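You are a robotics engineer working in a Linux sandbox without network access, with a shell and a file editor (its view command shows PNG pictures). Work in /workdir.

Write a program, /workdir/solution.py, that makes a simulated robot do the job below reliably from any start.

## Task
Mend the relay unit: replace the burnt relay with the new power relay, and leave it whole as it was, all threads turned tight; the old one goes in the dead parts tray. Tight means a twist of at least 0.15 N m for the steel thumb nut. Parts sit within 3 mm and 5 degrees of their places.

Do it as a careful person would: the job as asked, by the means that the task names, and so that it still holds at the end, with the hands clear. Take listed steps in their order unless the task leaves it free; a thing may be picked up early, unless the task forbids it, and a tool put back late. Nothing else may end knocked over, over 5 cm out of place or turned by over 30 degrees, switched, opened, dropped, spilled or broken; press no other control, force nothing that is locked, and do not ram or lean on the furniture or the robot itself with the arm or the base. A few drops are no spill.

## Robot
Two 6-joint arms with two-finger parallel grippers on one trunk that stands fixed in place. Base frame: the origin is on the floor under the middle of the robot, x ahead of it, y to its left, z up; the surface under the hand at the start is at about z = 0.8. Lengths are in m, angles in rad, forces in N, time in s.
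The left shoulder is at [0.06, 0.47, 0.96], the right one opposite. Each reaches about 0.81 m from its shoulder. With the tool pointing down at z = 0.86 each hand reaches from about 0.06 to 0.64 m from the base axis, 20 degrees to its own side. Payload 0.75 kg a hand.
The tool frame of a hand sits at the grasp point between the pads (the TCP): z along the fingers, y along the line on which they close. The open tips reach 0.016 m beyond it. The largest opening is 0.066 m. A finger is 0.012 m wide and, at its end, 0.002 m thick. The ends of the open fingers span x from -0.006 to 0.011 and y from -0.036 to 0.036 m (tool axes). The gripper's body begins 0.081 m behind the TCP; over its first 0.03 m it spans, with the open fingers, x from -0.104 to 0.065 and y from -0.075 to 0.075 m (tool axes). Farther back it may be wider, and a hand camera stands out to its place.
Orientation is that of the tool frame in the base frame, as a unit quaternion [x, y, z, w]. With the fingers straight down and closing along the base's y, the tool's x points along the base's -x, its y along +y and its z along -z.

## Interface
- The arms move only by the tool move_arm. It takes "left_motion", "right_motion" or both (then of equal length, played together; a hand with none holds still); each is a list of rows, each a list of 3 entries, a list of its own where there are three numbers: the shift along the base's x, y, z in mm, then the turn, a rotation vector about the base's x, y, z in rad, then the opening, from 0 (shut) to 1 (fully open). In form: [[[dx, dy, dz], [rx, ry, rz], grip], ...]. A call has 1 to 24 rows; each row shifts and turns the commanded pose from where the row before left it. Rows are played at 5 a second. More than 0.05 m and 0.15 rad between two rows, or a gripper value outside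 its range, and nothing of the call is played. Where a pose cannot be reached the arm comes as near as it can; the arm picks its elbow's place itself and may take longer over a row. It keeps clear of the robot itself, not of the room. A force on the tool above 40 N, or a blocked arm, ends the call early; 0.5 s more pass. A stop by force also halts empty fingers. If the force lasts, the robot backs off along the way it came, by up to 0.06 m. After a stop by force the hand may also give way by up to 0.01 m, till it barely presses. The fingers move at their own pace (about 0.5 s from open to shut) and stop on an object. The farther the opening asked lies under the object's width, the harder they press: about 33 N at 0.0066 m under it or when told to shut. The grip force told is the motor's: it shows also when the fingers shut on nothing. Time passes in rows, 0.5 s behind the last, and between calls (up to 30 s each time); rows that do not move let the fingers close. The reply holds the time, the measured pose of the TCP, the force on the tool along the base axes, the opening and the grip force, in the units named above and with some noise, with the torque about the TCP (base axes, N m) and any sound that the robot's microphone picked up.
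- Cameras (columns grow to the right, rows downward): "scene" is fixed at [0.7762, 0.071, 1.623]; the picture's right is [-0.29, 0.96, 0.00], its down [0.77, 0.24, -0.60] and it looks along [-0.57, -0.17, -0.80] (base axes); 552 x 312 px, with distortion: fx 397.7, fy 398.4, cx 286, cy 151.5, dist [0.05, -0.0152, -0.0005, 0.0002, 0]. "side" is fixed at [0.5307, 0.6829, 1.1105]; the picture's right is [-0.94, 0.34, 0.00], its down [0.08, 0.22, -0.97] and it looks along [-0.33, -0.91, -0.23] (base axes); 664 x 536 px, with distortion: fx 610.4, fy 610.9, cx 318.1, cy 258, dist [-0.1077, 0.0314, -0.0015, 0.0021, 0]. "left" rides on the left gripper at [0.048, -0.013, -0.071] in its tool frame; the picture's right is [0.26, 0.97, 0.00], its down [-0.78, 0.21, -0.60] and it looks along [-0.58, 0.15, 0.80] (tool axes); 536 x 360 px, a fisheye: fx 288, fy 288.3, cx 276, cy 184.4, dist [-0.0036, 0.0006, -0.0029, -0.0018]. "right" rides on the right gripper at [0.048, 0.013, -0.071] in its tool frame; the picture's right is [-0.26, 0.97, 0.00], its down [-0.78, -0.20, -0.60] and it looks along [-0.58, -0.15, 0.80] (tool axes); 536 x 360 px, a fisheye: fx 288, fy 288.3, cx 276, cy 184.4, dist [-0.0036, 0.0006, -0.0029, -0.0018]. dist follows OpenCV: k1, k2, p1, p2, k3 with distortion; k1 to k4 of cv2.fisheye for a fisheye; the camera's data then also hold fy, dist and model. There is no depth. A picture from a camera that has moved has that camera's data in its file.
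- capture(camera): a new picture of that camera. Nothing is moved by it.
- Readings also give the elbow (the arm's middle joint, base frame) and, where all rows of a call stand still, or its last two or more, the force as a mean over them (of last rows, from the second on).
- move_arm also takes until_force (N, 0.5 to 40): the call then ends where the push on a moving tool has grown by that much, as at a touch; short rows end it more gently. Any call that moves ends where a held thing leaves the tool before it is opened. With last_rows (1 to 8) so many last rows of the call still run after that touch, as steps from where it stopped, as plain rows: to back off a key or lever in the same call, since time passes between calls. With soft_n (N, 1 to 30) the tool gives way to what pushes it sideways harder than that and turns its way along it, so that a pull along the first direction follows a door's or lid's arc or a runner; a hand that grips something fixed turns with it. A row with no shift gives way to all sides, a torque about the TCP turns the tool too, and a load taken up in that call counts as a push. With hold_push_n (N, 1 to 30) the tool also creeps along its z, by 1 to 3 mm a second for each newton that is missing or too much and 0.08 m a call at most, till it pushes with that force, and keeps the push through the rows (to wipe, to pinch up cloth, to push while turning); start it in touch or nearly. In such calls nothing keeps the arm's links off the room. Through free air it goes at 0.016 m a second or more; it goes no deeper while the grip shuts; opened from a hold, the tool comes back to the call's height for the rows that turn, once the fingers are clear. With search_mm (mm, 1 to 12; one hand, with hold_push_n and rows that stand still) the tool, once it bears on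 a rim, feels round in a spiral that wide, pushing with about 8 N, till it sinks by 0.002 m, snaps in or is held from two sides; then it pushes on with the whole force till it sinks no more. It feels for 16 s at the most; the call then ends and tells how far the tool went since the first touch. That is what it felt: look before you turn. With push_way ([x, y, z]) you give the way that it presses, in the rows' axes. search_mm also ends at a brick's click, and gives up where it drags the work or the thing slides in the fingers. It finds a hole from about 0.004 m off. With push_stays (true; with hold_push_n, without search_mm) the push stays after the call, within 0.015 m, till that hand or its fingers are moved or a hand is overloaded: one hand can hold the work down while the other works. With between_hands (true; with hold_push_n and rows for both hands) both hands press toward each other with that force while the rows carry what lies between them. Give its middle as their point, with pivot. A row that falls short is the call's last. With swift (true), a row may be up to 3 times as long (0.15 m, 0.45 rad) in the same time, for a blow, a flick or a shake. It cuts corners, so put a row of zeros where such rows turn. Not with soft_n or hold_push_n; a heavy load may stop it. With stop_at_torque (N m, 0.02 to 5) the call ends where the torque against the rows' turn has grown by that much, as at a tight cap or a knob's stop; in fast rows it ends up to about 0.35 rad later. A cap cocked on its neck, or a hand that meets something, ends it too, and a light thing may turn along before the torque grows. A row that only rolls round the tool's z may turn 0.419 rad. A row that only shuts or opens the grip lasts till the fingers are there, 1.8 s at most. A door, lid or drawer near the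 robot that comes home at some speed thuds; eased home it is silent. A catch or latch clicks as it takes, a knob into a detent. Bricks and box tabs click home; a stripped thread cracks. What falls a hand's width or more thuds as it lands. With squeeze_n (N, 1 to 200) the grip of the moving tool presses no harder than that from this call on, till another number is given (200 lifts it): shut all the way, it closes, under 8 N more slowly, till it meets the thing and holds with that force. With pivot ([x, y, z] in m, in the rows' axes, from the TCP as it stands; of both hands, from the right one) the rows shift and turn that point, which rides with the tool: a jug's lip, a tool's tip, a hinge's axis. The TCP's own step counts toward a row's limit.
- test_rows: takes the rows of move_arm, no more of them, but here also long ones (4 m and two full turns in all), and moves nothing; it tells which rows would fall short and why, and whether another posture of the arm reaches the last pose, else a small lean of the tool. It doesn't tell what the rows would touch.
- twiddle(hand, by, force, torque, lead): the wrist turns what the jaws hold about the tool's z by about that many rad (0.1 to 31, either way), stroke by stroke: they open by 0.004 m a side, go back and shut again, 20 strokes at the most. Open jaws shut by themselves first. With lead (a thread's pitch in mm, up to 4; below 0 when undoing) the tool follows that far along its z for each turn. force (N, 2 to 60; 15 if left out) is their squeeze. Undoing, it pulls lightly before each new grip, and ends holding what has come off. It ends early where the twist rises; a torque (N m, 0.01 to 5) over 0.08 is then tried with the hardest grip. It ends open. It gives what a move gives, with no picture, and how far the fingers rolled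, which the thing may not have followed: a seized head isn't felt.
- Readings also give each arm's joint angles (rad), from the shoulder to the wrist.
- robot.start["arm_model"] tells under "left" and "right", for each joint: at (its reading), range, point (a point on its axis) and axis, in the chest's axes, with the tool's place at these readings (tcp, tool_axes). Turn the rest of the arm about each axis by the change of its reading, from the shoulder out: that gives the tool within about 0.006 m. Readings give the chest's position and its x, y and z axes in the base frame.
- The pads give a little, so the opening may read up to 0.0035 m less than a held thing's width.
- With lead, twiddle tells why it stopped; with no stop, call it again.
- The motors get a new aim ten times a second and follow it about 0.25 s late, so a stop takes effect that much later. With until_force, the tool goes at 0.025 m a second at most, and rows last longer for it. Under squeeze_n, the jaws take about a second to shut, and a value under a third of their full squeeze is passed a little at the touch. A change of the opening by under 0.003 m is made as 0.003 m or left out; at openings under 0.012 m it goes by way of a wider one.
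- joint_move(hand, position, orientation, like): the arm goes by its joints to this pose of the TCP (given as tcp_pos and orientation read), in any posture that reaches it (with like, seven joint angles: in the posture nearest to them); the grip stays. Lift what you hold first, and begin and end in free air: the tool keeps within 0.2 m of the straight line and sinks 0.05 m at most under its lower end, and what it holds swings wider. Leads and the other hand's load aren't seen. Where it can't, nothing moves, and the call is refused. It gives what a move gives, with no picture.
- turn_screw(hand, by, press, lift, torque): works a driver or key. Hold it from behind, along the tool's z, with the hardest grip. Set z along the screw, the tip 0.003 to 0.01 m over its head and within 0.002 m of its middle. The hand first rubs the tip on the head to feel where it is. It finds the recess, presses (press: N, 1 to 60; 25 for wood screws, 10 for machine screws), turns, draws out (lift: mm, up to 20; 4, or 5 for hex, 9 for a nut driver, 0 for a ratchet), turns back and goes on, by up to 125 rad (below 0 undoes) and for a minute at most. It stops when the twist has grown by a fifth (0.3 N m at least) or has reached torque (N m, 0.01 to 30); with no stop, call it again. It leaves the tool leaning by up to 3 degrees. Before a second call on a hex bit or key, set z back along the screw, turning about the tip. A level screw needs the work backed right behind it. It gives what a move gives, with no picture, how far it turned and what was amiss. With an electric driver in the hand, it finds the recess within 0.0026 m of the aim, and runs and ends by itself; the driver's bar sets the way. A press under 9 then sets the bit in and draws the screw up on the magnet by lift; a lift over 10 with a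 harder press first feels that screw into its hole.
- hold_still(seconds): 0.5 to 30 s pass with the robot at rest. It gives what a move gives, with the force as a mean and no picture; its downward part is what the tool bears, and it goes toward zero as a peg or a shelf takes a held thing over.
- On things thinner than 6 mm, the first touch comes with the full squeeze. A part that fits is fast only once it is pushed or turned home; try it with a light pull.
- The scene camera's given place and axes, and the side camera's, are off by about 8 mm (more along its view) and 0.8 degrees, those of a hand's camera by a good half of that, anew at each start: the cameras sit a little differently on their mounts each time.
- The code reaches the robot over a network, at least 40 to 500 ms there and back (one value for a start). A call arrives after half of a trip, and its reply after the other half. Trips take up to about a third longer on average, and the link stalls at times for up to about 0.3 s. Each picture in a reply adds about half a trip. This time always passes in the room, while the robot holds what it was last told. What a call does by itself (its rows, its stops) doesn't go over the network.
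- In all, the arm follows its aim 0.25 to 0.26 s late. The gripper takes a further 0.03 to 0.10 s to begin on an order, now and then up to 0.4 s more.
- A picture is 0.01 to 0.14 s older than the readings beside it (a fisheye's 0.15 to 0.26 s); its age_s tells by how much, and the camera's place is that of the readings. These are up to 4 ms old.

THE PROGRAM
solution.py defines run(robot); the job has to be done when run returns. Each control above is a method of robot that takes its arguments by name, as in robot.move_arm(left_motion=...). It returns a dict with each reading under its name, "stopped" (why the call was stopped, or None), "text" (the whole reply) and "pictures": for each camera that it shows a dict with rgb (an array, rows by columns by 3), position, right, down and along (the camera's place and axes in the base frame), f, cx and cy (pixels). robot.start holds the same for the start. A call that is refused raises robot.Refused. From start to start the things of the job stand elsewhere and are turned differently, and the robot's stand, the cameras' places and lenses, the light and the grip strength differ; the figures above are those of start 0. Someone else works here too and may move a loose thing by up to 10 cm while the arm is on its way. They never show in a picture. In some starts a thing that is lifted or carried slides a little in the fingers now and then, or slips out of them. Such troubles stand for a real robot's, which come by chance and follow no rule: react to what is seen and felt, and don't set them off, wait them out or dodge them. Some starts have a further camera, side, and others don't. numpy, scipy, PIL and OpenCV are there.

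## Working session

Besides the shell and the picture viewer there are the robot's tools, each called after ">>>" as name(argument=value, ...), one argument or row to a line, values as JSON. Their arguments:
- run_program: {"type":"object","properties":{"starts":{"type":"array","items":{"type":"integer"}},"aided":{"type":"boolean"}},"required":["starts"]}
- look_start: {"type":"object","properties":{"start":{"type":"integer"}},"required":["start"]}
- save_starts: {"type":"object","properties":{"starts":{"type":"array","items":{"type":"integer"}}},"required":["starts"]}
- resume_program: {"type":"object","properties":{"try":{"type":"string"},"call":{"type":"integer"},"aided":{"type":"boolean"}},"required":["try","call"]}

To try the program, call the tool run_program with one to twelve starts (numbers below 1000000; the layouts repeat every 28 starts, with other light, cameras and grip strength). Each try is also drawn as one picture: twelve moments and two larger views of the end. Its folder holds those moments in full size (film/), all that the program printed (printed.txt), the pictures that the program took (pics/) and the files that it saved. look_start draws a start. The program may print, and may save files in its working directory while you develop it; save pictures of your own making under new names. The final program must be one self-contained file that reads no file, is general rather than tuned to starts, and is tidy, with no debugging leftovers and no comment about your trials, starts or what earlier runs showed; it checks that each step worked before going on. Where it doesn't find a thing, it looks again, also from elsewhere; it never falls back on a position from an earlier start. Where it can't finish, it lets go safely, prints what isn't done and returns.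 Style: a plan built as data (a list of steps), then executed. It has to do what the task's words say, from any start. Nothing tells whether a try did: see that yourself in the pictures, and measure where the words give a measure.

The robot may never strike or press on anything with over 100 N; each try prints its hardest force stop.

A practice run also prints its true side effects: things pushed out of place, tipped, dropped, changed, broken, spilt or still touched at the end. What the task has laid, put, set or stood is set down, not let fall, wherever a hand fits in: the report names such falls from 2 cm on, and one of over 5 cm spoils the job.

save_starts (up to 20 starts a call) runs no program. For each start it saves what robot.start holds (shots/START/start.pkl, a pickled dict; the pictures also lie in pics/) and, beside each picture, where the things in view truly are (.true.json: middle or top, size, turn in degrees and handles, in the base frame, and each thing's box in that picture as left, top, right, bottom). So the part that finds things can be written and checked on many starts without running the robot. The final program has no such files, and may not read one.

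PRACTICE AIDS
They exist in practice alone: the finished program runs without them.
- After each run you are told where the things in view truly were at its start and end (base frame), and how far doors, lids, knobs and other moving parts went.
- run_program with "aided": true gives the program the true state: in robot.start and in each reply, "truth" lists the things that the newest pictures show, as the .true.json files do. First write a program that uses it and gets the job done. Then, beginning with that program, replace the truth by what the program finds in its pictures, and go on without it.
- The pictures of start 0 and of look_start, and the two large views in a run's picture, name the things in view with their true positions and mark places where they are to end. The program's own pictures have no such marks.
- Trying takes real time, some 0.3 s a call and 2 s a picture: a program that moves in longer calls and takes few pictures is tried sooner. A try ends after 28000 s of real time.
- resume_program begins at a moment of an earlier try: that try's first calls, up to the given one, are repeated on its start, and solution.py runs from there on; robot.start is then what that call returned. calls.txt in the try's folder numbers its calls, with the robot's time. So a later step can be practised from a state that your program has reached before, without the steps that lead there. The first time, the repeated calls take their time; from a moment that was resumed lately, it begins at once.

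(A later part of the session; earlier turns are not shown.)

View /workdir/v/a.png

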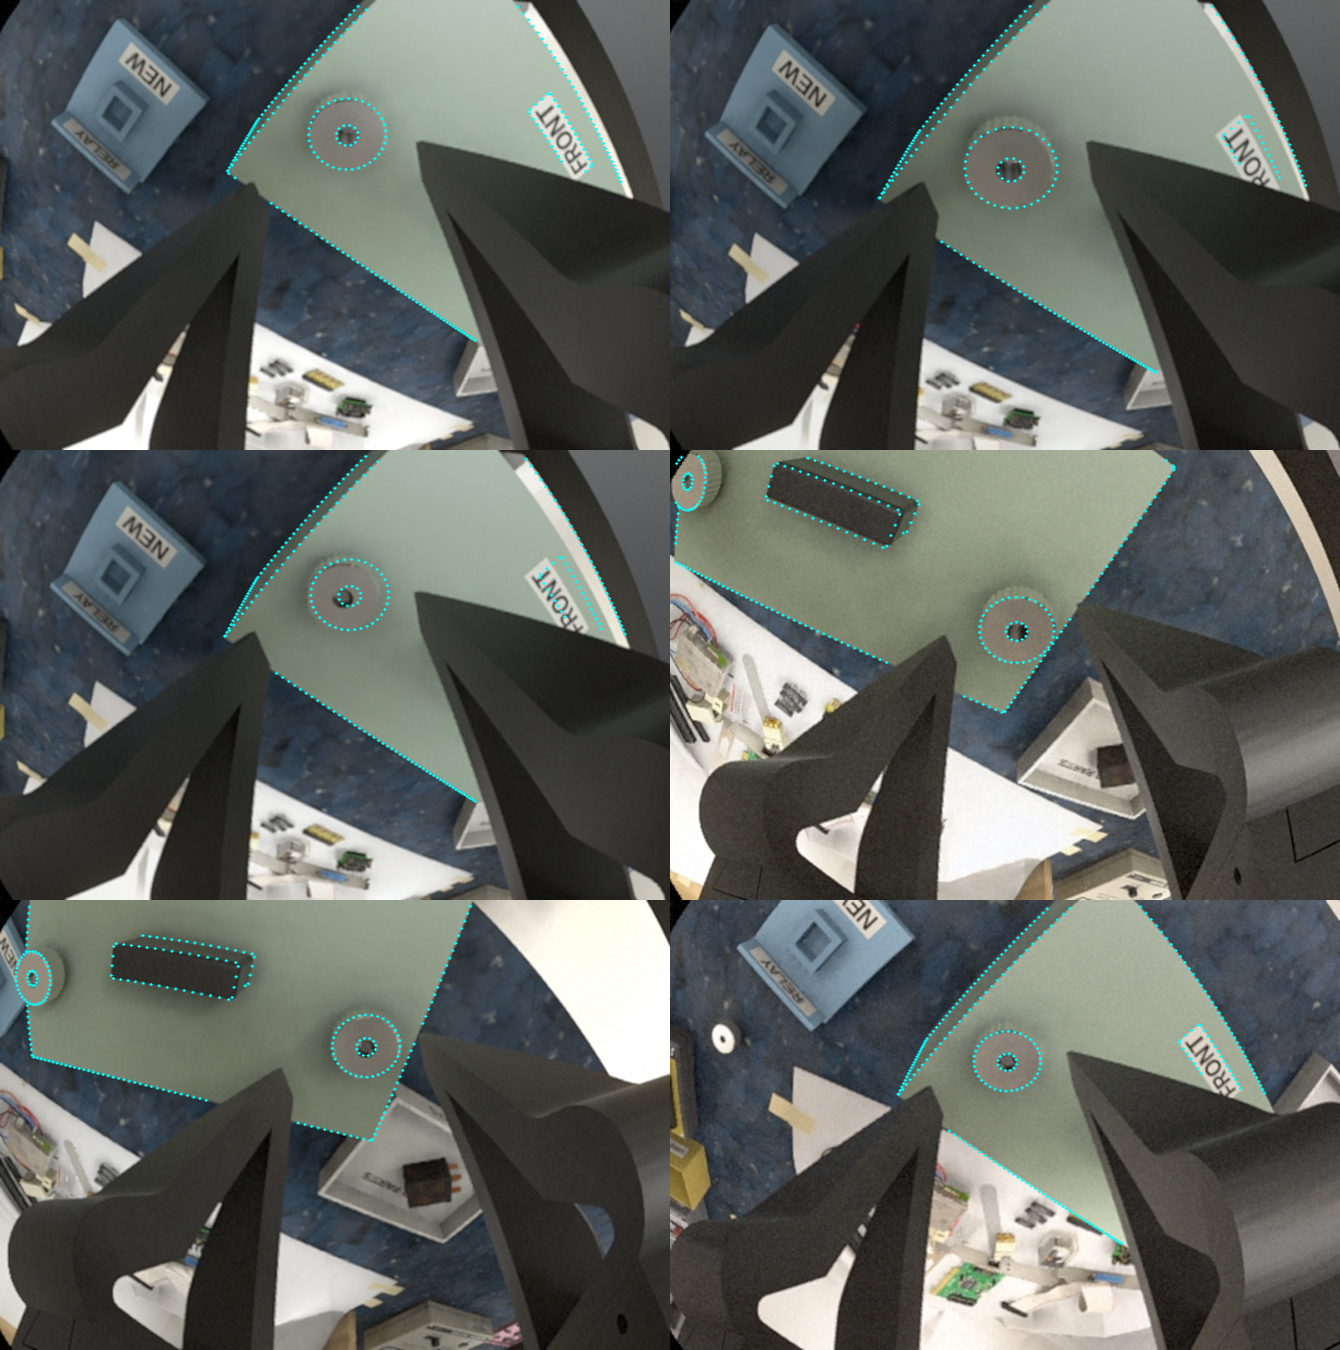

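```bash
cd /workdir && wc -l src/*.py && cat src/f_job.py
```

```text
   93 src/a_geom.py
  480 src/b_vision.py
  145 src/b_vision2.py
  265 src/c_arm.py
   51 src/d_cal.py
  171 src/e_hand.py
  820 src/f_job.py
 2025 total


# ---------------------------------------------------------------- the job

SURVEY = [(0.06, 0.19, 0, 0), (0.05, 0.16, 1.2, 0), (0.05, 0.17, -1.2, 0),
          (0.09, 0.2, 0.3, 0.3), (0.02, 0.18, -0.5, -0.25), (0.03, 0.16, 0, 0)]
RELAY_VIEWS = [(0.09, 0), (0.08, 0.9), (0.06, 1.8), (0.08, -0.9), (0.05, -1.8), (0.04, 0.3), (0.08, 2.6), (0.11, 1.3)]
NUT_TURNS = [spin(way) @ rot([tilt, 0, 0]) for tilt, count in ((0, 1), (0.8, 8), (np.pi / 2, 18), (np.pi, 1))
             for way in np.arange(count) * 2 * np.pi / count]
COVER_TILTS = [np.eye(3)] + [rot(np.multiply(axis, tilt)) for axis in COMPASS[1:] for tilt in (0.25, 0.5, 0.75)]
COVER_ROOM = [(-0.045, 0.085), (0.045, 0.085)]
YARD_ROOM = [(0, 0.05), (0.07, 0.08), (0.14, 0.06)]
LOWEST = [-np.inf, -np.inf, BENCH + 0.0045]
ALONG = spin(np.pi) @ DOWN
LEAD = MM / (2 * np.pi)
THREAD = 0.006
WOUND = 2.75
TIGHT = 0.165


def gripper_hull(opening):
    """Points on the underside of the gripper's body and on its fingers (tool frame), and the room each needs."""
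    body = np.mgrid[-104:65:13j, -75:75:11j, -81:-81:1j].reshape(3, -1).T
    camera = np.mgrid[30:68:3j, -8:34:3j, -58:-58:1j].reshape(3, -1).T
    fingers = [(x, side * (opening / MM / 2 + y), z) for z in np.arange(15, -67, -4.5) for side in (-1, 1)
               for x in np.linspace(0.36 * z - 7, 12 - 0.18 * z, 4) for y in (1.6 - 0.1 * z, 10 - 0.52 * z)]
    points = np.vstack([body, camera, fingers]) * MM
    return points, np.interp(-points[:, 2], [-0.016, 0.06], [0.003, 0.012])


GRIPPER = gripper_hull(0.042)


class Job:
    """The steps of the job. Each may be called again after a mishap and goes on from there."""

    def __init__(self, robot):
        self.link = Link(robot)
        self.right, self.left = self.hands = [Hand(self.link, hand) for hand in HANDS]
        self.bench = Bench()
        self.unit = Thing("relay unit", cover_shape((0, 0)), 0.085, 0.15)
        self.tray = Thing("dead parts tray", tray_shape(), 0.024, 0.1)
        self.holder = Thing("relay holder", holder_shape(), 0.008, 0.06)
        self.cover, self.nuts = Cover(), [Nut(stud) for stud in STUDS]
        self.relay, self.burnt = Relay(burnt=False), Relay(burnt=True)
        self.socket = None
        self.chance = np.random.default_rng(0)

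    # ---- keeping track

    def mark(self, part, fitted):
        """Notes that a part has left or joined the unit, which changes the unit's looks."""
        part.fitted = fitted
        if self.cover.fitted:
            self.unit.shape = cover_shape([nut.rise if nut.fitted else None for nut in self.nuts])
            self.unit.level = 0.085
        else:
            odd = "burnt" if self.burnt.fitted else "good" if self.relay.fitted else "empty"
            self.unit.shape = open_shape([odd if i == self.socket else "good" for i in range(3)])
            self.unit.level = 0.029

    def others(self, part):
        """The things that stand about, other than this one."""
        things = [self.unit, self.tray, self.holder, self.cover, *self.nuts, self.relay, self.burnt]
        return [thing for thing in things if thing is not part and thing.pose is not None and not thing.fitted]

    def free_place(self, hand, part, discs, wish, promised=()):
        """A point on the bench with room for a part, clear also of the spots promised to other parts."""
        taken = [(thing.pose[:3, 3], thing.berth) for thing in self.others(part)]
        taken += [(other.spot[:3, 3], other.berth + 0.03) for other in promised]
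        return self.bench.place_for(discs, hand.shoulder, wish, taken)

    def ground(self, points):
        """These points, dropped onto the unit or the bench."""
        over = (np.abs(apply(inv(self.unit.pose), points)[..., :2]) < [0.09, 0.06]).all(-1)
        return points * [1, 1, 0] + np.multiply.outer(BENCH + over * self.unit.level, UP)

    def use(self, hand):
        """Gets the other hand out of the way."""
        (self.left if hand is self.right else self.right).rest()
        return hand

    # ---- finding things

    def mask_alikes(self, picture, thing):
        """Masks what could be taken for the thing."""
        poses = []
        if isinstance(thing, Nut):
            poses = [self.stud(nut, 0.085) if nut.fitted else nut.pose for nut in self.nuts if nut is not thing]
        elif isinstance(thing, Relay) and self.socket is not None:
            poses = [self.socket_pose(index) for index in range(3) if index != self.socket]
            poses += [self.relay.pose] * (thing is self.burnt)
        for T in poses:
            picture.hide(apply(T, thing.shape.points), 3)
        return picture

    def look_for(self, hand, thing, point, back, height, roll):
        """A picture around a point; a hand with a load looks past it."""
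        if hand.load:
            hand.travel(hand.view(point, 0.02, height, roll, 0.1), 0.02)
        else:
            hand.grip = 1.0
            hand.travel(hand.view(point, back, height, roll), 0.02)
        return self.mask_alikes(hand.look(), thing)

    def find_flat(self, hand, thing, span=0.13):
        """Finds the unit or the tray around its last place."""
        near = pose(spin(heading(thing.pose)), [*thing.pose[:2, 3], BENCH])
        for roll, height in ((0, 1.03), (1.2, 1.0), (-1.2, 1.0), (2.5, 1.0), (0, 1.1)):
            shot = self.look_for(hand, thing, near[:3, 3], 0.09, height, roll)
            if thing.refit(shot, spot_flat(shot, thing.shape, thing.level, near, span)):
                return
        raise Trouble(f"the {thing.name} is not to be seen")

    def find_holder(self):
        """Looks for the holder beside the new relay; if it does not show, that whole place is avoided."""
        near = shift(*self.relay.pose[:2, 3], BENCH)
        for roll in (0, 1.2, -1.2):
            shot = self.look_for(self.right, self.holder, near[:3, 3], 0.05, 0.99, roll)
            squares = spot_flat(shot, self.holder.shape, self.holder.level, near, 0.11)[:3]
            if self.holder.refit(shot, [T @ pose(spin(turn * np.pi / 2)) for T in squares for turn in range(4)]):
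                return
        self.bench.votes[self.bench.distances(near[:3, 3]) < 0.09] = -1

    def sight(self, hand, part, height, turns, ground, step, guesses=()):
        """The best fit of a part that lies somehow on this ground, in pictures from three sides."""
        turn = self.chance.uniform(-0.4, 0.4)
        shots = [self.look_for(hand, part, ground.mean(0), 0.06, height, turn + roll) for roll in (-1.7, 0, 1.7)]
        guesses = spot_tumbled(shots, part.shape, turns, ground, step) + list(guesses)
        reaches = (12, 8, 5, 3, 2, 2) if part is self.cover else (4, 3, 2, 2)
        return best_fit(part.shape, [(shot, shot.pose) for shot in shots], guesses, [step] * 3 + [0.1] * 3, reaches)

    def nut_leads(self, nut):
        """Places where a nut may be: where it was, then what shows from high up around there."""
        last = nut.pose[:3, 3]
        yield last
        for near in last + np.multiply(COMPASS, 0.15):
            if nut.hand.distance(shift(*near)) < 0.64 and near[0] > 0.22:
                yield self.sight(nut.hand, nut, 1.04, NUT_TURNS, self.ground(grid(near, 0.09, 0.003)), 0.003).pose[:3, 3]

    def find_nut(self, nut):
        """Finds a nut's pose, however it lies; it may sit on its stud."""
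        on_stud = [self.stud(nut, height) for height in (0.085, 0.088, 0.091, 0.096)]
        for near in self.nut_leads(nut):
            height = max(self.ground(near)[2] + 0.1, 0.95)
            fit = self.sight(nut.hand, nut, height, NUT_TURNS, self.ground(grid(near, 0.04, 0.002)), 0.002, on_stud)
            if fit.score > 0.64 and fit.count > 100:
                off = gap(on_stud[0], fit.pose)
                nut.pose, nut.rise, nut.lost = fit.pose, np.clip(off[2], 0, THREAD), False
                return self.mark(nut, norm(off[:2]) < 0.004 and off[2] < 0.009 and fit.pose[2, 2] > 0.95)
        raise Trouble("the thumb nut is not to be seen")

    def find_cover(self):
        """Finds the loose cover's pose; it may lean on the unit."""
        last = self.cover.pose
        turns = [spin(heading(last) + turn) @ tilt for turn in np.arange(-0.6, 0.61, 0.15) for tilt in COVER_TILTS]
        turns += [spin(heading(last) + side * turn) for turn in np.arange(0.75, 1.6, 0.15) for side in (-1, 1)]
        ground = np.vstack([grid([*last[:2, 3], BENCH + z], 0.112, 0.008) for z in (0, 0.024, 0.048, 0.072, 0.096)])
        for height in (1.08, 1.04, 1.12):
            fit = self.sight(self.right, self.cover, height, turns, ground, 0.008)
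            if fit.score > 0.62:
                self.cover.pose = fit.pose
                return
        raise Trouble("the cover is not to be seen")

    def relay_leads(self, hand, relay):
        """Places where a relay may be: where it was, then patches of its colour anywhere."""
        near = np.r_[self.unit.pose[:2, 3] + [0.05, -0.2], BENCH + 0.02]
        if relay.pose is not None:
            near = self.ground((relay.pose @ relay.middle)[:3, 3]) + UP * 0.02
            yield near
        for picture in self.overviews():
            for place, _, _ in relay_patches(self.mask_alikes(picture, relay), relay.colour, near, 0.6)[:3]:
                if hand.distance(shift(*place)) < 0.66:
                    yield place

    def find_relay(self, hand, relay):
        """Finds a relay's pose, however it lies, from the three views that show most of its colour."""
        for near in self.relay_leads(hand, relay):
            hand, sightings = self.use(hand), []
            for count, (back, roll) in enumerate(RELAY_VIEWS):
                shot = self.look_for(hand, relay, near, back, max(near[2] + 0.12, 0.95), roll)
                for near, blob, area in relay_patches(shot, relay.colour, near, 0.04 if sightings else 0.15)[:1]:
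                    sightings.append((area, shot, blob))
                views = [view[1:] for view in sorted(sightings, key=lambda view: -view[0])[:3]]
                if count == 2 and not views:
                    break
                if count >= 4 and len(views) == 3 and any(view[0] is shot or count == 4 for view in views):
                    T, merit = match_relay(views, relay.colour, near)
                    if merit > (0.8 if relay is self.relay and count < 7 else 0.6):
                        relay.pose = self.read_label(relay, [view[0] for view in views], T) if T[2, 2] > 0.95 else T
                        relay.lost = False
                        off = np.ones(6) if self.socket is None else gap(self.socket_pose(), relay.pose)
                        return self.mark(relay, norm(off[:3]) < 0.006 and T[2, 2] > 0.95)
        raise Trouble(f"the {relay.name} is not to be seen")

    def read_label(self, relay, shots, T):
        """An upright relay's pose, turned so that the label's bold line is on its +y side."""
        guesses = [levelled(T) @ pose(spin(turn)) for turn in (0, np.pi / 2)]
        views = [(shot, shot.pose) for shot in shots]
        T = best_fit(relay.shape, views, guesses, [0.004] * 3 + [0.02, 0.02, 0.1]).pose
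        bold = np.nansum([shade(shot, T, -6.5, -2.5) - shade(shot, T, 2.5, 6.5) for shot in shots])
        return T if bold > 0 else T @ pose(spin(np.pi))

    def find(self, hand, thing):
        if isinstance(thing, Nut):
            self.find_nut(thing)
        elif isinstance(thing, Relay):
            self.find_relay(hand, thing)
        elif thing is self.cover:
            self.find_cover()
        else:
            self.find_flat(hand, thing)

    # ---- working by sight

    def approach(self, hand, thing, goal, rises=(0.065, 0.03)):
        """Brings the hand over goal(), which hangs on the thing's pose, by sight. Returns the last picture."""
        opening, confirmed = hand.grip, False
        for _ in range(4):
            for rise in rises:
                hand.grip, aim, last = opening, goal(), thing.pose
                hand.travel(hand.leaned(shift(z=rise) @ aim), 0.003)
                shot = hand.look()
                if not thing.refit(shot, [last]) and not confirmed:
                    thing.lost = isinstance(thing, Part)
                    (self.set_upright if isinstance(thing, (Nut, Relay)) else self.find)(hand, thing)
                    confirmed = norm(gap(last, thing.pose)[:2]) < 0.004
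                    break
                if norm(gap(aim, goal())[:2]) > 0.012:
                    break
            else:
                return shot
        raise Trouble(f"the {thing.name} does not stay in sight")

    def pick(self, hand, part, grip):
        """Takes a standing part; grip() is the tool's pose for that."""
        hand.grip = (part.width + 0.02) / 0.066
        self.approach(hand, part, grip)
        part.lost = True
        hand.close_in(grip())
        hand.grasp(part)
        hand.creep(UP * 0.02, 0.007, 14)
        hand.look()

    def steer(self, hand, place, level=0.0):
        """Shifts the load sideways, by sight of both it and the unit, till it is in line with place() at this level."""
        for _ in range(4):
            if not self.unit.refit(hand.look(), [self.unit.pose]):
                raise Trouble("the unit is not where it was")
            way = (apply(place(), UP * level) - apply(hand.carried, UP * level)) * [1, 1, 0]
            if norm(way) < 0.0005:
                break
            hand.settle(hand.tool[:3, 3] + way, 0.0004)

    def line_up(self, hand, place):
        hand.go(hand.leaned(place() @ inv(hand.hold), place()[:3, 3]), 0.0007)
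        self.steer(hand, place)

    def seat(self, hand, place, clear, entered, force):
        """Lowers the load from a clear height till it has entered its place; where it catches, feels round."""
        def height():
            return hand.carried[2, 3] - place[2, 3]

        for offset in np.multiply(COMPASS, 0.0015):
            hand.settle(hand.tool[:3, 3] + apply(place, offset + UP * clear) - hand.carried[:3, 3], 0.0004)
            hand.creep(-UP * (clear + 0.004), 0.0025, 5)
            if height() > entered:
                hand.feel_in(force)
            if height() < entered:
                return
            hand.creep(UP * max(clear - height(), 0.002), 0.004, 12)
            hand.look()
        raise Trouble(f"the {hand.load.name} does not go into its place")

    def misfit(self, hand, part, place, play):
        """How far a part's top is seen from where it should be when the part sits at place()."""
        def top():
            return apply(place(), UP * part.level)

        shot = self.approach(hand, self.unit, lambda: hand.view(top(), 0.005, top()[2]), (0.045,))
        guesses = [place() @ shift(z=z * MM) for z in (0, 3, 6, 9)]
        spread = [play, play, 0.004, 30 * play, 30 * play, 0.01]
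        fit = best_fit(part.shape, [(shot, shot.pose)], guesses, spread, (4, 3, 2, 2))
< truncated lines 294-480 >
...       grip = self.stud(nut, 0.085) @ self.nut_grip(nut)
        hand.go(shift(z=0.024) @ grip, 0.002)
        hand.find_axis(end)
        hand.go(turned(hand.tool, swing_to(hand.tool[:3, 2], grip[:3, 2])), 0.002)
        hand.settle(self.aim_at_nut(nut, 0.022), 0.001)
        if not hand.creep(self.aim_at_nut(nut, nut.rise) - hand.tool[:3, 3], 0.007, 7):
            raise Trouble("something is in the way of the fingers at the nut")

    def stroke(self, nut, angle, pace=0.4, **options):
        """Takes the nut, turns it and lets go; tells whether a rising twist ended the turn."""
        hand = nut.hand
        hand.settle(self.aim_at_nut(nut, nut.rise), 0.001)
        hand.pinch(nut)
        before, axis = hand.joints()[5], hand.axis
        reply = hand.play(hand.rolls(angle, -angle * LEAD, pace), **options)
        nut.rise = np.clip(nut.rise - (hand.joints()[5] - before) * LEAD, 0, THREAD)
        self.mark(nut, True)
        hand.set_grip(0.037)
        if reply["stopped"]:
            hand.play([np.r_[0, 0, 0, swing_to(hand.axis, axis)], np.zeros(6)])
        return bool(reply["stopped"])

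    def unscrew(self, nut):
        """Undoes a nut, stroke by stroke, until a light pull lifts it off its stud."""
        hand = nut.hand
        self.ring_nut(nut, WOUND)
        for _ in range(16):
            hand.wind(WOUND)
            self.stroke(nut, -2 * WOUND)
            if nut.rise == THREAD:
                hand.wind(0)
                hand.settle(self.aim_at_nut(nut, nut.rise), 0.0007)
                nut.pose = self.stud(nut, 0.085 + nut.rise)
                hand.grasp(nut)
                if hand.creep(UP * 0.013, 0.002, 8):
                    return self.mark(nut, False)
                hand.load = None
                hand.set_grip(0.037)
        raise Trouble("the nut does not come off")

    def fetch_nut(self, nut):
        self.fetch(self.use(nut.hand), nut)
        if nut.fitted:
            self.unscrew(nut)

    def take_nut_off(self, index):
        nut = self.nuts[index]
        self.fetch_nut(nut)
        nut.hand.put_down(nut.spot)

    def put_nut_on(self, index):
        nut = self.nuts[index]
        self.fetch_nut(nut)
        self.approach(nut.hand, self.unit, lambda: self.stud(nut, 0.098) @ inv(nut.hand.hold), (0.028,))
        self.line_up(nut.hand, lambda: self.stud(nut, 0.102))
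        self.seat(nut.hand, self.stud(nut, 0.091), 0.01, 0.002, 6)
        nut.hand.release(0.02)
        nut.rise = THREAD
        self.mark(nut, True)

    def holds_twist(self, nut):
        """Whether slow, short strokes twice meet the twist of a tight nut."""
        hand, met = nut.hand, 0
        for count in range(6):
            hand.wind(-0.4)
            hand.wind(-0.3)
            met += self.stroke(nut, 0.5, 0.05, stop_at_torque=TIGHT)
            if met == 2 or met == 0 and count == 2:
                break
        return met == 2

    def tighten_nut(self, index):
        """Turns a nut down till it is tight; one that has given trouble is put on afresh, unless it is down."""
        nut = self.nuts[index]
        hand = self.use(nut.hand)
        if nut.lost and not hand.load:
            self.find_nut(nut)
            if nut.rise > 0.002 or not nut.fitted:
                self.put_nut_on(index)
        elif not nut.fitted:
            self.put_nut_on(index)
        nut.lost = True
        self.ring_nut(nut, -WOUND)
        for _ in range(16):
            hand.wind(-WOUND)
            if self.stroke(nut, 2 * WOUND, stop_at_torque=0.13):
                if self.holds_twist(nut):
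                    break
                self.ring_nut(nut, -WOUND)
        else:
            raise Trouble("the nut does not get tight")
        for _ in range(2):
            hand.wind(-0.3)
            self.stroke(nut, 0.45, 0.05)
        hand.slide(UP * 0.03)
        if self.misfit(hand, nut, lambda: self.stud(nut, 0.085), 0.0003)[2] > 0.002:
            raise Trouble("the nut is not down on the cover")
        nut.lost = False

    # ---- the cover

    def cover_grip(self):
        """The tool's pose in the cover's frame: on the handle, leaned to reach high over the unit."""
        high = self.unit.pose @ shift(z=0.092)
        T = high @ pose(ALONG, UP * 0.1035)
        return inv(high) @ self.right.leaned(T, apply(T, [0.009, 0, 0.016]), T[:3, 1])

    def pick_cover(self):
        """Takes the loose cover from the bench, or from the unit if it has fallen back there."""
        hand, grip = self.right, self.cover_grip()
        if self.cover.lost:
            self.find_cover()
        self.pick(hand, self.cover, lambda: hand.within_roll(self.cover.pose @ grip))
        if norm(gap(hand.carried, self.unit.pose)[:2]) < 0.17:
            self.lift_cover()

    def lift_cover(self):
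        hand = self.right
        if not hand.creep(UP * (BENCH + 0.087 - hand.carried[2, 3]), 0.008, 14):
            hand.creep(-UP * 0.09, 0.005, 5)
            hand.release()
            self.cover.lost = True
            raise Trouble("the cover sticks")

    def take_cover_off(self):
        hand = self.use(self.right)
        if self.cover.fitted:
            hand.grip = 0.5
            self.approach(hand, self.unit, lambda: self.unit.pose @ self.cover_grip())
            hand.close_in(self.unit.pose @ self.cover_grip())
            self.cover.pose = self.unit.pose
            hand.grasp(self.cover)
            self.mark(self.cover, False)
            self.lift_cover()
        elif not hand.load:
            self.pick_cover()
        hand.put_down(self.cover.spot)

    def put_cover_on(self):
        """The held cover hides the unit, so the unit is measured first."""
        hand = self.use(self.right)
        if hand.load or self.cover.lost:
            self.take_cover_off()
        hand.grip = 0.7
        self.approach(hand, self.unit, lambda: self.unit.pose @ self.cover_grip(), (0.065, 0.045))
        self.pick_cover()
        hand.travel(self.unit.pose @ shift(z=0.088) @ inv(hand.hold), 0.002)
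        hand.look()
        hand.go(self.unit.pose @ shift(z=0.083) @ inv(hand.hold), 0.0007)
        for height in (0.06, 0.04, 0.021):
            if not hand.creep(apply(self.unit.pose, UP * height) - hand.carried[:3, 3], 0.007, 6):
                raise Trouble("the cover catches on something")
            hand.look()
        hand.go(self.unit.pose @ shift(z=0.02) @ inv(hand.hold), 0.0006)
        self.seat(hand, self.unit.pose, 0.018, 0.004, 6)
        hand.release()
        self.mark(self.cover, True)

    # ---- the swap

    def socket_pose(self, index=None):
        """The pose of a relay that sits in this socket, or else in the burnt one's."""
        x, y = SOCKETS[self.socket if index is None else index]
        return self.unit.pose @ shift(x * MM, y * MM, 0.032)

    def find_burnt(self):
        """The burnt relay is the one whose top is dark."""
        hand = self.use(self.right)
        hand.grip = 1.0
        for x, y in ((0.03, -0.028), (0.04, -0.045), (0.015, -0.015)):
            shot = self.approach(hand, self.unit, lambda: self.unit.pose @ pose(ALONG, [x, y, 0]), (0.165,))
            shades = [shade(shot, self.socket_pose(index), -7, 7) for index in range(3)]
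            if not np.isnan(shades).any() and np.diff(np.sort(shades))[0] > 0.5:
                self.socket = int(np.argmin(shades))
                return self.mark(self.burnt, True)
        raise Trouble("no relay looks burnt")

    def pull_burnt(self):
        """Rocks the relay out under a light pull; a straight pull would lift the unit."""
        hand, grip = self.use(self.right), pose(ALONG, UP * 0.043)
        if self.burnt.lost:
            self.find_relay(hand, self.burnt)
        if not self.burnt.fitted:
            return
        if not hand.load:
            hand.grip = 0.62
            self.approach(hand, self.unit, lambda: self.socket_pose() @ grip)
            self.burnt.pose = self.socket_pose()
            hand.close_in(hand.leaned(self.burnt.pose @ grip))
            hand.grasp(self.burnt)
        foot, still = UP * -0.035, np.zeros(6)
        for angle in np.repeat([0.05, 0.08, 0.1, 0.1, 0.1, 0.12, 0.12, 0.12], 2) * ([1, -1] * 8):
            for _ in range(4):
                if hand.read("force")[2] > -9:
                    hand.play([np.r_[UP * 0.0016, 0, 0, 0], still])
            if hand.carried[2, 3] > self.burnt.pose[2, 3] + 0.011:
                self.mark(self.burnt, False)
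                hand.creep(UP * 0.03, 0.01, 14)
                return
            turn = self.unit.pose[:3, 0] * angle
            rock = np.r_[foot - rot(turn) @ foot, turn] / 2
            hand.play([rock, rock, still, still, -rock, -rock, still])
        hand.release()
        raise Trouble("the burnt relay does not come out")

    def hand_over(self):
        """The hands meet in a V; the left takes the relay by the faces that the right leaves free."""
        give = spin(1.4) @ rot([0, -0.96, 0]) @ -UP
        take = give * [1, -1, 1]
        across = unit(np.cross(give, take))
        self.left.rest()
        self.left.grip, ahead = 1.0, (self.unit.pose[0, 3] + self.tray.pose[0, 3]) / 2
        self.right.travel(pose(np.c_[across, np.cross(give, across), give], [ahead, -0.014, 1.0]), 0.003)
        self.burnt.pose = self.right.carried
        tip = apply(self.burnt.pose, UP * 0.025) + take * 0.004
        grip = pose(np.c_[np.cross(take, across), -across, take], tip) @ inv(PAD)
        self.left.travel(grip @ shift(z=-0.07), 0.003)
        self.left.go(grip, 0.002, 0.012)
        self.left.grasp(self.burnt)
        self.right.release(0.06)

    def in_tray(self, part):
        return (np.abs((inv(self.tray.pose) @ part.pose @ part.middle)[:3, 3]) < [0.06, 0.045, 0.035]).all()

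    def bin_burnt(self):
        """The left hand, which reaches the tray, lays the burnt relay in it."""
        left, right, burnt = self.left, self.right, self.burnt
        if not left.load and not right.load:
            self.find_relay(min(self.hands, key=lambda hand: hand.distance(burnt.pose)), burnt)
            if burnt.fitted:
                self.pull_burnt()
            else:
                hand = self.use(left if left.distance(burnt.pose) < 0.62 else right)
                grip = self.best_grip(hand, burnt)
                if self.in_tray(burnt) and self.crowding(burnt, grip) > 0.002:
                    return
                self.take_tumbled(hand, burnt, grip)
        if not left.load:
            self.hand_over()
        elif right.load:
            right.release(0.06)
        self.use(left)
        self.find_flat(left, self.tray)
        centre = np.r_[self.tray.pose[:2, 3], BENCH]
        R = squared(left.view(centre, 0, BENCH) @ left.hold, UP)[:3, :3]
        left.put_down(burnt.shape.resting(R, centre + UP * 0.005))
        shot = self.look_for(left, self.tray, centre, 0.05, 0.97, 0)
        floor = shot.colours(shot.pixels(grid(centre + UP * 0.005, 0.04, 0.002))).mean(1)
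        if np.mean(floor < 0.5 * np.percentile(floor, 75)) < 0.08:
            raise Trouble("the burnt relay does not show in the tray")

    def press_relay(self):
        """Presses on the relay's top with shut fingertips, which sets it square."""
        hand = self.right
        top = hand.leaned(self.socket_pose() @ pose(ALONG, UP * self.relay.level) @ inv(PAD))
        hand.travel(shift(z=0.025) @ top, 0.001)
        hand.set_grip(0)
        hand.creep(-UP * 0.015, 0.007, 5)
        hand.creep(-UP * 0.014, 0.003, 27)
        hand.slide(UP * 0.045)
        hand.set_grip(0.04)

    def plug_relay(self):
        """Sets the new relay's pins in the socket, pushes it home and looks whether it is."""
        hand, relay = self.use(self.right), self.relay
        self.fetch(hand, relay)
        if not relay.fitted:
            self.approach(hand, self.unit, lambda: self.socket_pose() @ inv(hand.hold), (0.074, 0.04))
            self.line_up(hand, lambda: self.socket_pose() @ shift(z=0.013))
            self.seat(hand, self.socket_pose(), 0.012, 0.0065, 9)
            self.mark(relay, True)
        if hand.load:
            self.steer(hand, self.socket_pose, 0.035)
            hand.creep(UP * (self.socket_pose()[2, 3] - 0.001 - hand.carried[2, 3]), 0.003, 30)
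            hand.slide(UP * 0.014)
            hand.release(0.04)
        self.press_relay()
        off = self.misfit(hand, relay, self.socket_pose, 0.001)
        if off[2] > 0.0018 or norm(off[:2]) > 0.0015:
            relay.lost = True
            raise Trouble("the new relay is not home")

    # ---- the end

    def stand_clear(self):
        for hand in self.hands:
            hand.rest()

    def loosen(self):
        """Opens fingers that a mishap has left shut on something they do not carry."""
        for hand in self.hands:
            if not hand.load and hand.grip == 0:
                hand.set_grip(hand.width + 0.014)

    def let_go(self):
        """Sets down whatever is held, on free bench, and takes the hands away."""
        for hand in self.hands:
            try:
                self.loosen()
                if hand.load:
                    part = hand.load
                    room = COVER_ROOM if part is self.cover else [(0, 0.05)]
                    point = self.free_place(hand, part, room, hand.tool[:3, 3])
                    hand.put_down(part.shape.resting(hand.carried[:3, :3], point))
                hand.rest()
            except (Trouble, self.link.robot.Refused) as trouble:
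                print(f"The {hand.hand} hand could not clear away: {trouble}")


PLAN = [
    ("find the unit and calibrate the hands", Job.calibrate),
    ("map the bench", Job.map_bench),
    ("stand the new relay up", Job.stand_relay),
    ("choose places for the parts", Job.choose_spots),
    ("take off the left nut", Job.take_nut_off, 0),
    ("take off the right nut", Job.take_nut_off, 1),
    ("take off the cover", Job.take_cover_off),
    ("find the burnt relay", Job.find_burnt),
    ("pull out the burnt relay", Job.pull_burnt),
    ("lay the burnt relay in the tray", Job.bin_burnt),
    ("plug in the new relay", Job.plug_relay),
    ("put the cover on", Job.put_cover_on),
    ("put the right nut on", Job.put_nut_on, 1),
    ("tighten the right nut", Job.tighten_nut, 1),
    ("put the left nut on", Job.put_nut_on, 0),
    ("tighten the left nut", Job.tighten_nut, 0),
    ("take the hands away", Job.stand_clear),
]
TRIES = 5


def attempt(job, title, step, *arguments):
    for _ in range(TRIES):
        try:
            job.loosen()
            step(job, *arguments)
            return True
        except (Trouble, job.link.robot.Refused) as trouble:
            print(f"Could not {title}: {trouble}.")
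    return False


def run(robot):
    job = Job(robot)
    for index, entry in enumerate(PLAN):
        if not attempt(job, *entry):
            job.let_go()
            print("Not done:", "; ".join(entry[0] for entry in PLAN[index:]))
            return
    print("The relay unit is mended.")
```

```bash
cd /workdir && cat src/e_hand.py
```

```text
# ---------------------------------------------------------------- things

class Thing:
    """Something on the bench. Its clearest outline lies at `level`; other things keep `berth` away from it."""

    pose, fitted, lost = None, False, False

    def __init__(self, name, shape, level, berth):
        self.name, self.shape, self.level, self.berth = name, shape, level, berth

    def refit(self, shot, guesses):
        """Takes the best pose that the picture bears out; tells whether there is one."""
        tilt = 0.04 if self.lost else 0.007
        fit = best_fit(self.shape, [(shot, shot.pose)], guesses if self.lost else map(levelled, guesses),
                       [0.006, 0.006, 0.003, tilt, tilt, 0.05], (12, 8, 5, 3, 2, 2))
        if fit.score > 0.65 and fit.count > 35:
            self.pose = fit.pose
        return self.pose is fit.pose


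class Part(Thing):
    """A thing that is carried. It is `fitted` to the unit, or loose; `lost` when its pose has to be found anew.

    The fingers find it `width` wide, or up to `wider` more, and carry it at the height `carry`; `slop` tells
    how far it may shift in them. It waits at its `spot`. A small part is gripped round its `middle`, on one
    of its `faces`, or up to `leeway` beside it, and drops the last `tip` radians by itself when it is tipped up.
    """

    fitted, spot, wider = True, None, 0.006


class Cover(Part):
    width, carry, slop = 0.0125, 0.99, [0.002, 0.001, 0.002, 0.02, 0.06, 0.02]

    def __init__(self):
        super().__init__("cover", cover_shape(), 0.085, 0.11)


class Nut(Part):
    """A thumb nut; on its stud it is undone by `rise`."""

    width, carry, slop = 0.022, 0.946, [0.003, 0.001, 0.002, 0.01, 0.012, 0.001]
    middle, faces, leeway, tip = shift(z=0.01), 12, 0.001, 0.2

    def __init__(self, stud):
        super().__init__("thumb nut", nut_shape(), 0.015, 0.025)
        self.stud, self.rise, self.hand = np.array(stud) * MM, 0.0, None


class Relay(Part):
    width, carry = 0.0227, 0.97
    middle, faces, leeway, tip = RELAY_MIDDLE, 4, 0.007, 0.0

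    def __init__(self, burnt):
        super().__init__("burnt relay" if burnt else "new relay", relay_shape(not burnt), 0.045, 0.03)
        if burnt:
            self.colour, self.slop, self.wider = Picture.brown, None, 0.03
        else:
            self.colour, self.slop, self.fitted = Picture.orange, [0.003, 0.001, 0.003, 0.02, 0.06, 0.02], False


# ---------------------------------------------------------------- hands

PAD = shift(0.004, 0, 0.016)


class Hand(Arm):
    """An arm and its load; `hold` is the load's pose in the tool frame."""

    def __init__(self, link, hand):
        super().__init__(link, hand)
        self.load, self.hold = None, None

    def play(self, steps, **options):
        reply = super().play(steps, **options)
        surprise = reply["stopped"] and not options
        if surprise:
            self.link.call("hold_still", seconds=1.0)
        if self.load and self.width < 0.6 * self.load.width:
            thing, self.load = self.load, None
            thing.pose, thing.lost = self.carried, True
            self.set_grip(thing.width + 0.014)
            self.slide(UP * 0.03)
            raise Trouble(f"the {thing.name} slipped out of the {self.hand} hand")
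        if surprise:
            raise Trouble(f"the {self.hand} arm was stopped: {reply['stopped']}")
        return reply

    @property
    def carried(self):
        return self.tool @ self.hold

    def look(self):
        """A steady picture; the load is measured in it, then masked."""
        self.link.call("hold_still", seconds=0.5)
        shot = self.shoot()
        if self.load and self.load.slop:
            guesses = [shift(*self.tool[2, :3] * -sunk * MM) @ self.hold for sunk in (0, 2.5, 5, 7.5, 10, 12.5)]
            fit = best_fit(self.load.shape, [(shot, self.mount)], guesses, self.load.slop)
            if fit.score > 0.7:
                self.hold = fit.pose
        if self.load:
            shot.hide(apply(self.carried, self.load.shape.points), 5)
        return shot

    def view(self, point, back, height, roll=0.0, aside=0.0):
        """A pose for looking at a point: so far back and aside from it, at this height."""
        R = spin(self.bearing(point) + roll)
        return self.leaned(pose(R @ DOWN, np.r_[point[:2], height] - R @ [back, aside, 0]), spare=0.008)

    def within_roll(self, T):
        """This pose, rolled just enough to keep the wrist off its stops."""
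        roll = self.roll_at(T)
        return T @ pose(spin(np.clip(roll, -2.95, 2.95) - roll))

    def travel(self, goal, within=0.004, floor=None):
        """Goes to a pose; a longer way leads up, across above the floor, and down."""
        floor = floor or (self.load.carry if self.load else 0.942)
        here = self.tool
        way = gap(here, goal)
        if norm(way[:2]) > 0.015 or norm(way[3:]) > 0.3:
            for T in (here, goal):
                if T[2, 3] < floor - 0.005:
                    self.go(self.leaned(shift(z=floor - T[2, 3]) @ T), 0.008)
        self.go(goal, within)

    def rest(self):
        point = self.shoulder + [0.27, 0.08 * np.sign(self.shoulder[1]), 0.1]
        if norm(self.tool[:3, 3] - point) > 0.03:
            self.travel(self.view(point, 0, point[2]), 0.02)

    def pinch(self, thing):
        """Shuts the fingers and checks by their width that the thing is between them."""
        opening = self.width
        self.set_grip(0)
        if not -0.003 < self.width - thing.width < thing.wider:
            self.set_grip(opening)
            self.slide(-0.03 * self.tool[:3, 2])
            raise Trouble(f"the {self.hand} fingers missed the {thing.name}")

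    def grasp(self, thing):
        self.pinch(thing)
        self.load, self.hold, thing.lost = thing, inv(self.tool) @ thing.pose, False

    def close_in(self, grip, run=0.025, short=0.003):
        """Goes the last part of the way to a grip along the fingers, feeling for obstacles."""
        self.travel(grip @ shift(z=-run), 0.0008)
        if not self.creep(grip[:3, 3] - self.tool[:3, 3], 0.007, 5):
            self.slide(-0.001 * grip[:3, 2])
            if norm(grip[:3, 3] - self.tool[:3, 3]) > short + 0.001:
                self.slide(-run * grip[:3, 2])
                raise Trouble(f"something is in the way of the {self.hand} fingers")

    def release(self, back=0.03):
        """Lets go, and backs off along the fingers."""
        self.load.pose, self.load = self.carried, None
        self.set_grip(self.width + 0.016)
        self.slide(-back * self.tool[:3, 2])

    def put_down(self, place, floor=None):
        """Lowers the load until it bears on its place, and lets go."""
        self.travel(self.leaned(shift(z=0.022) @ place @ inv(self.hold)), 0.003, floor)
        self.look()
        height = self.carried[2, 3] - place[2, 3]
        if self.creep(-UP * (height - 0.008), 0.006, 5) and self.creep(-UP * 0.02, 0.002, 4.5):
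            raise Trouble(f"the {self.load.name} found nothing to stand on")
        if self.carried[2, 3] - place[2, 3] > 0.016:
            raise Trouble(f"something is in the way of the {self.load.name}")
        self.release()
```

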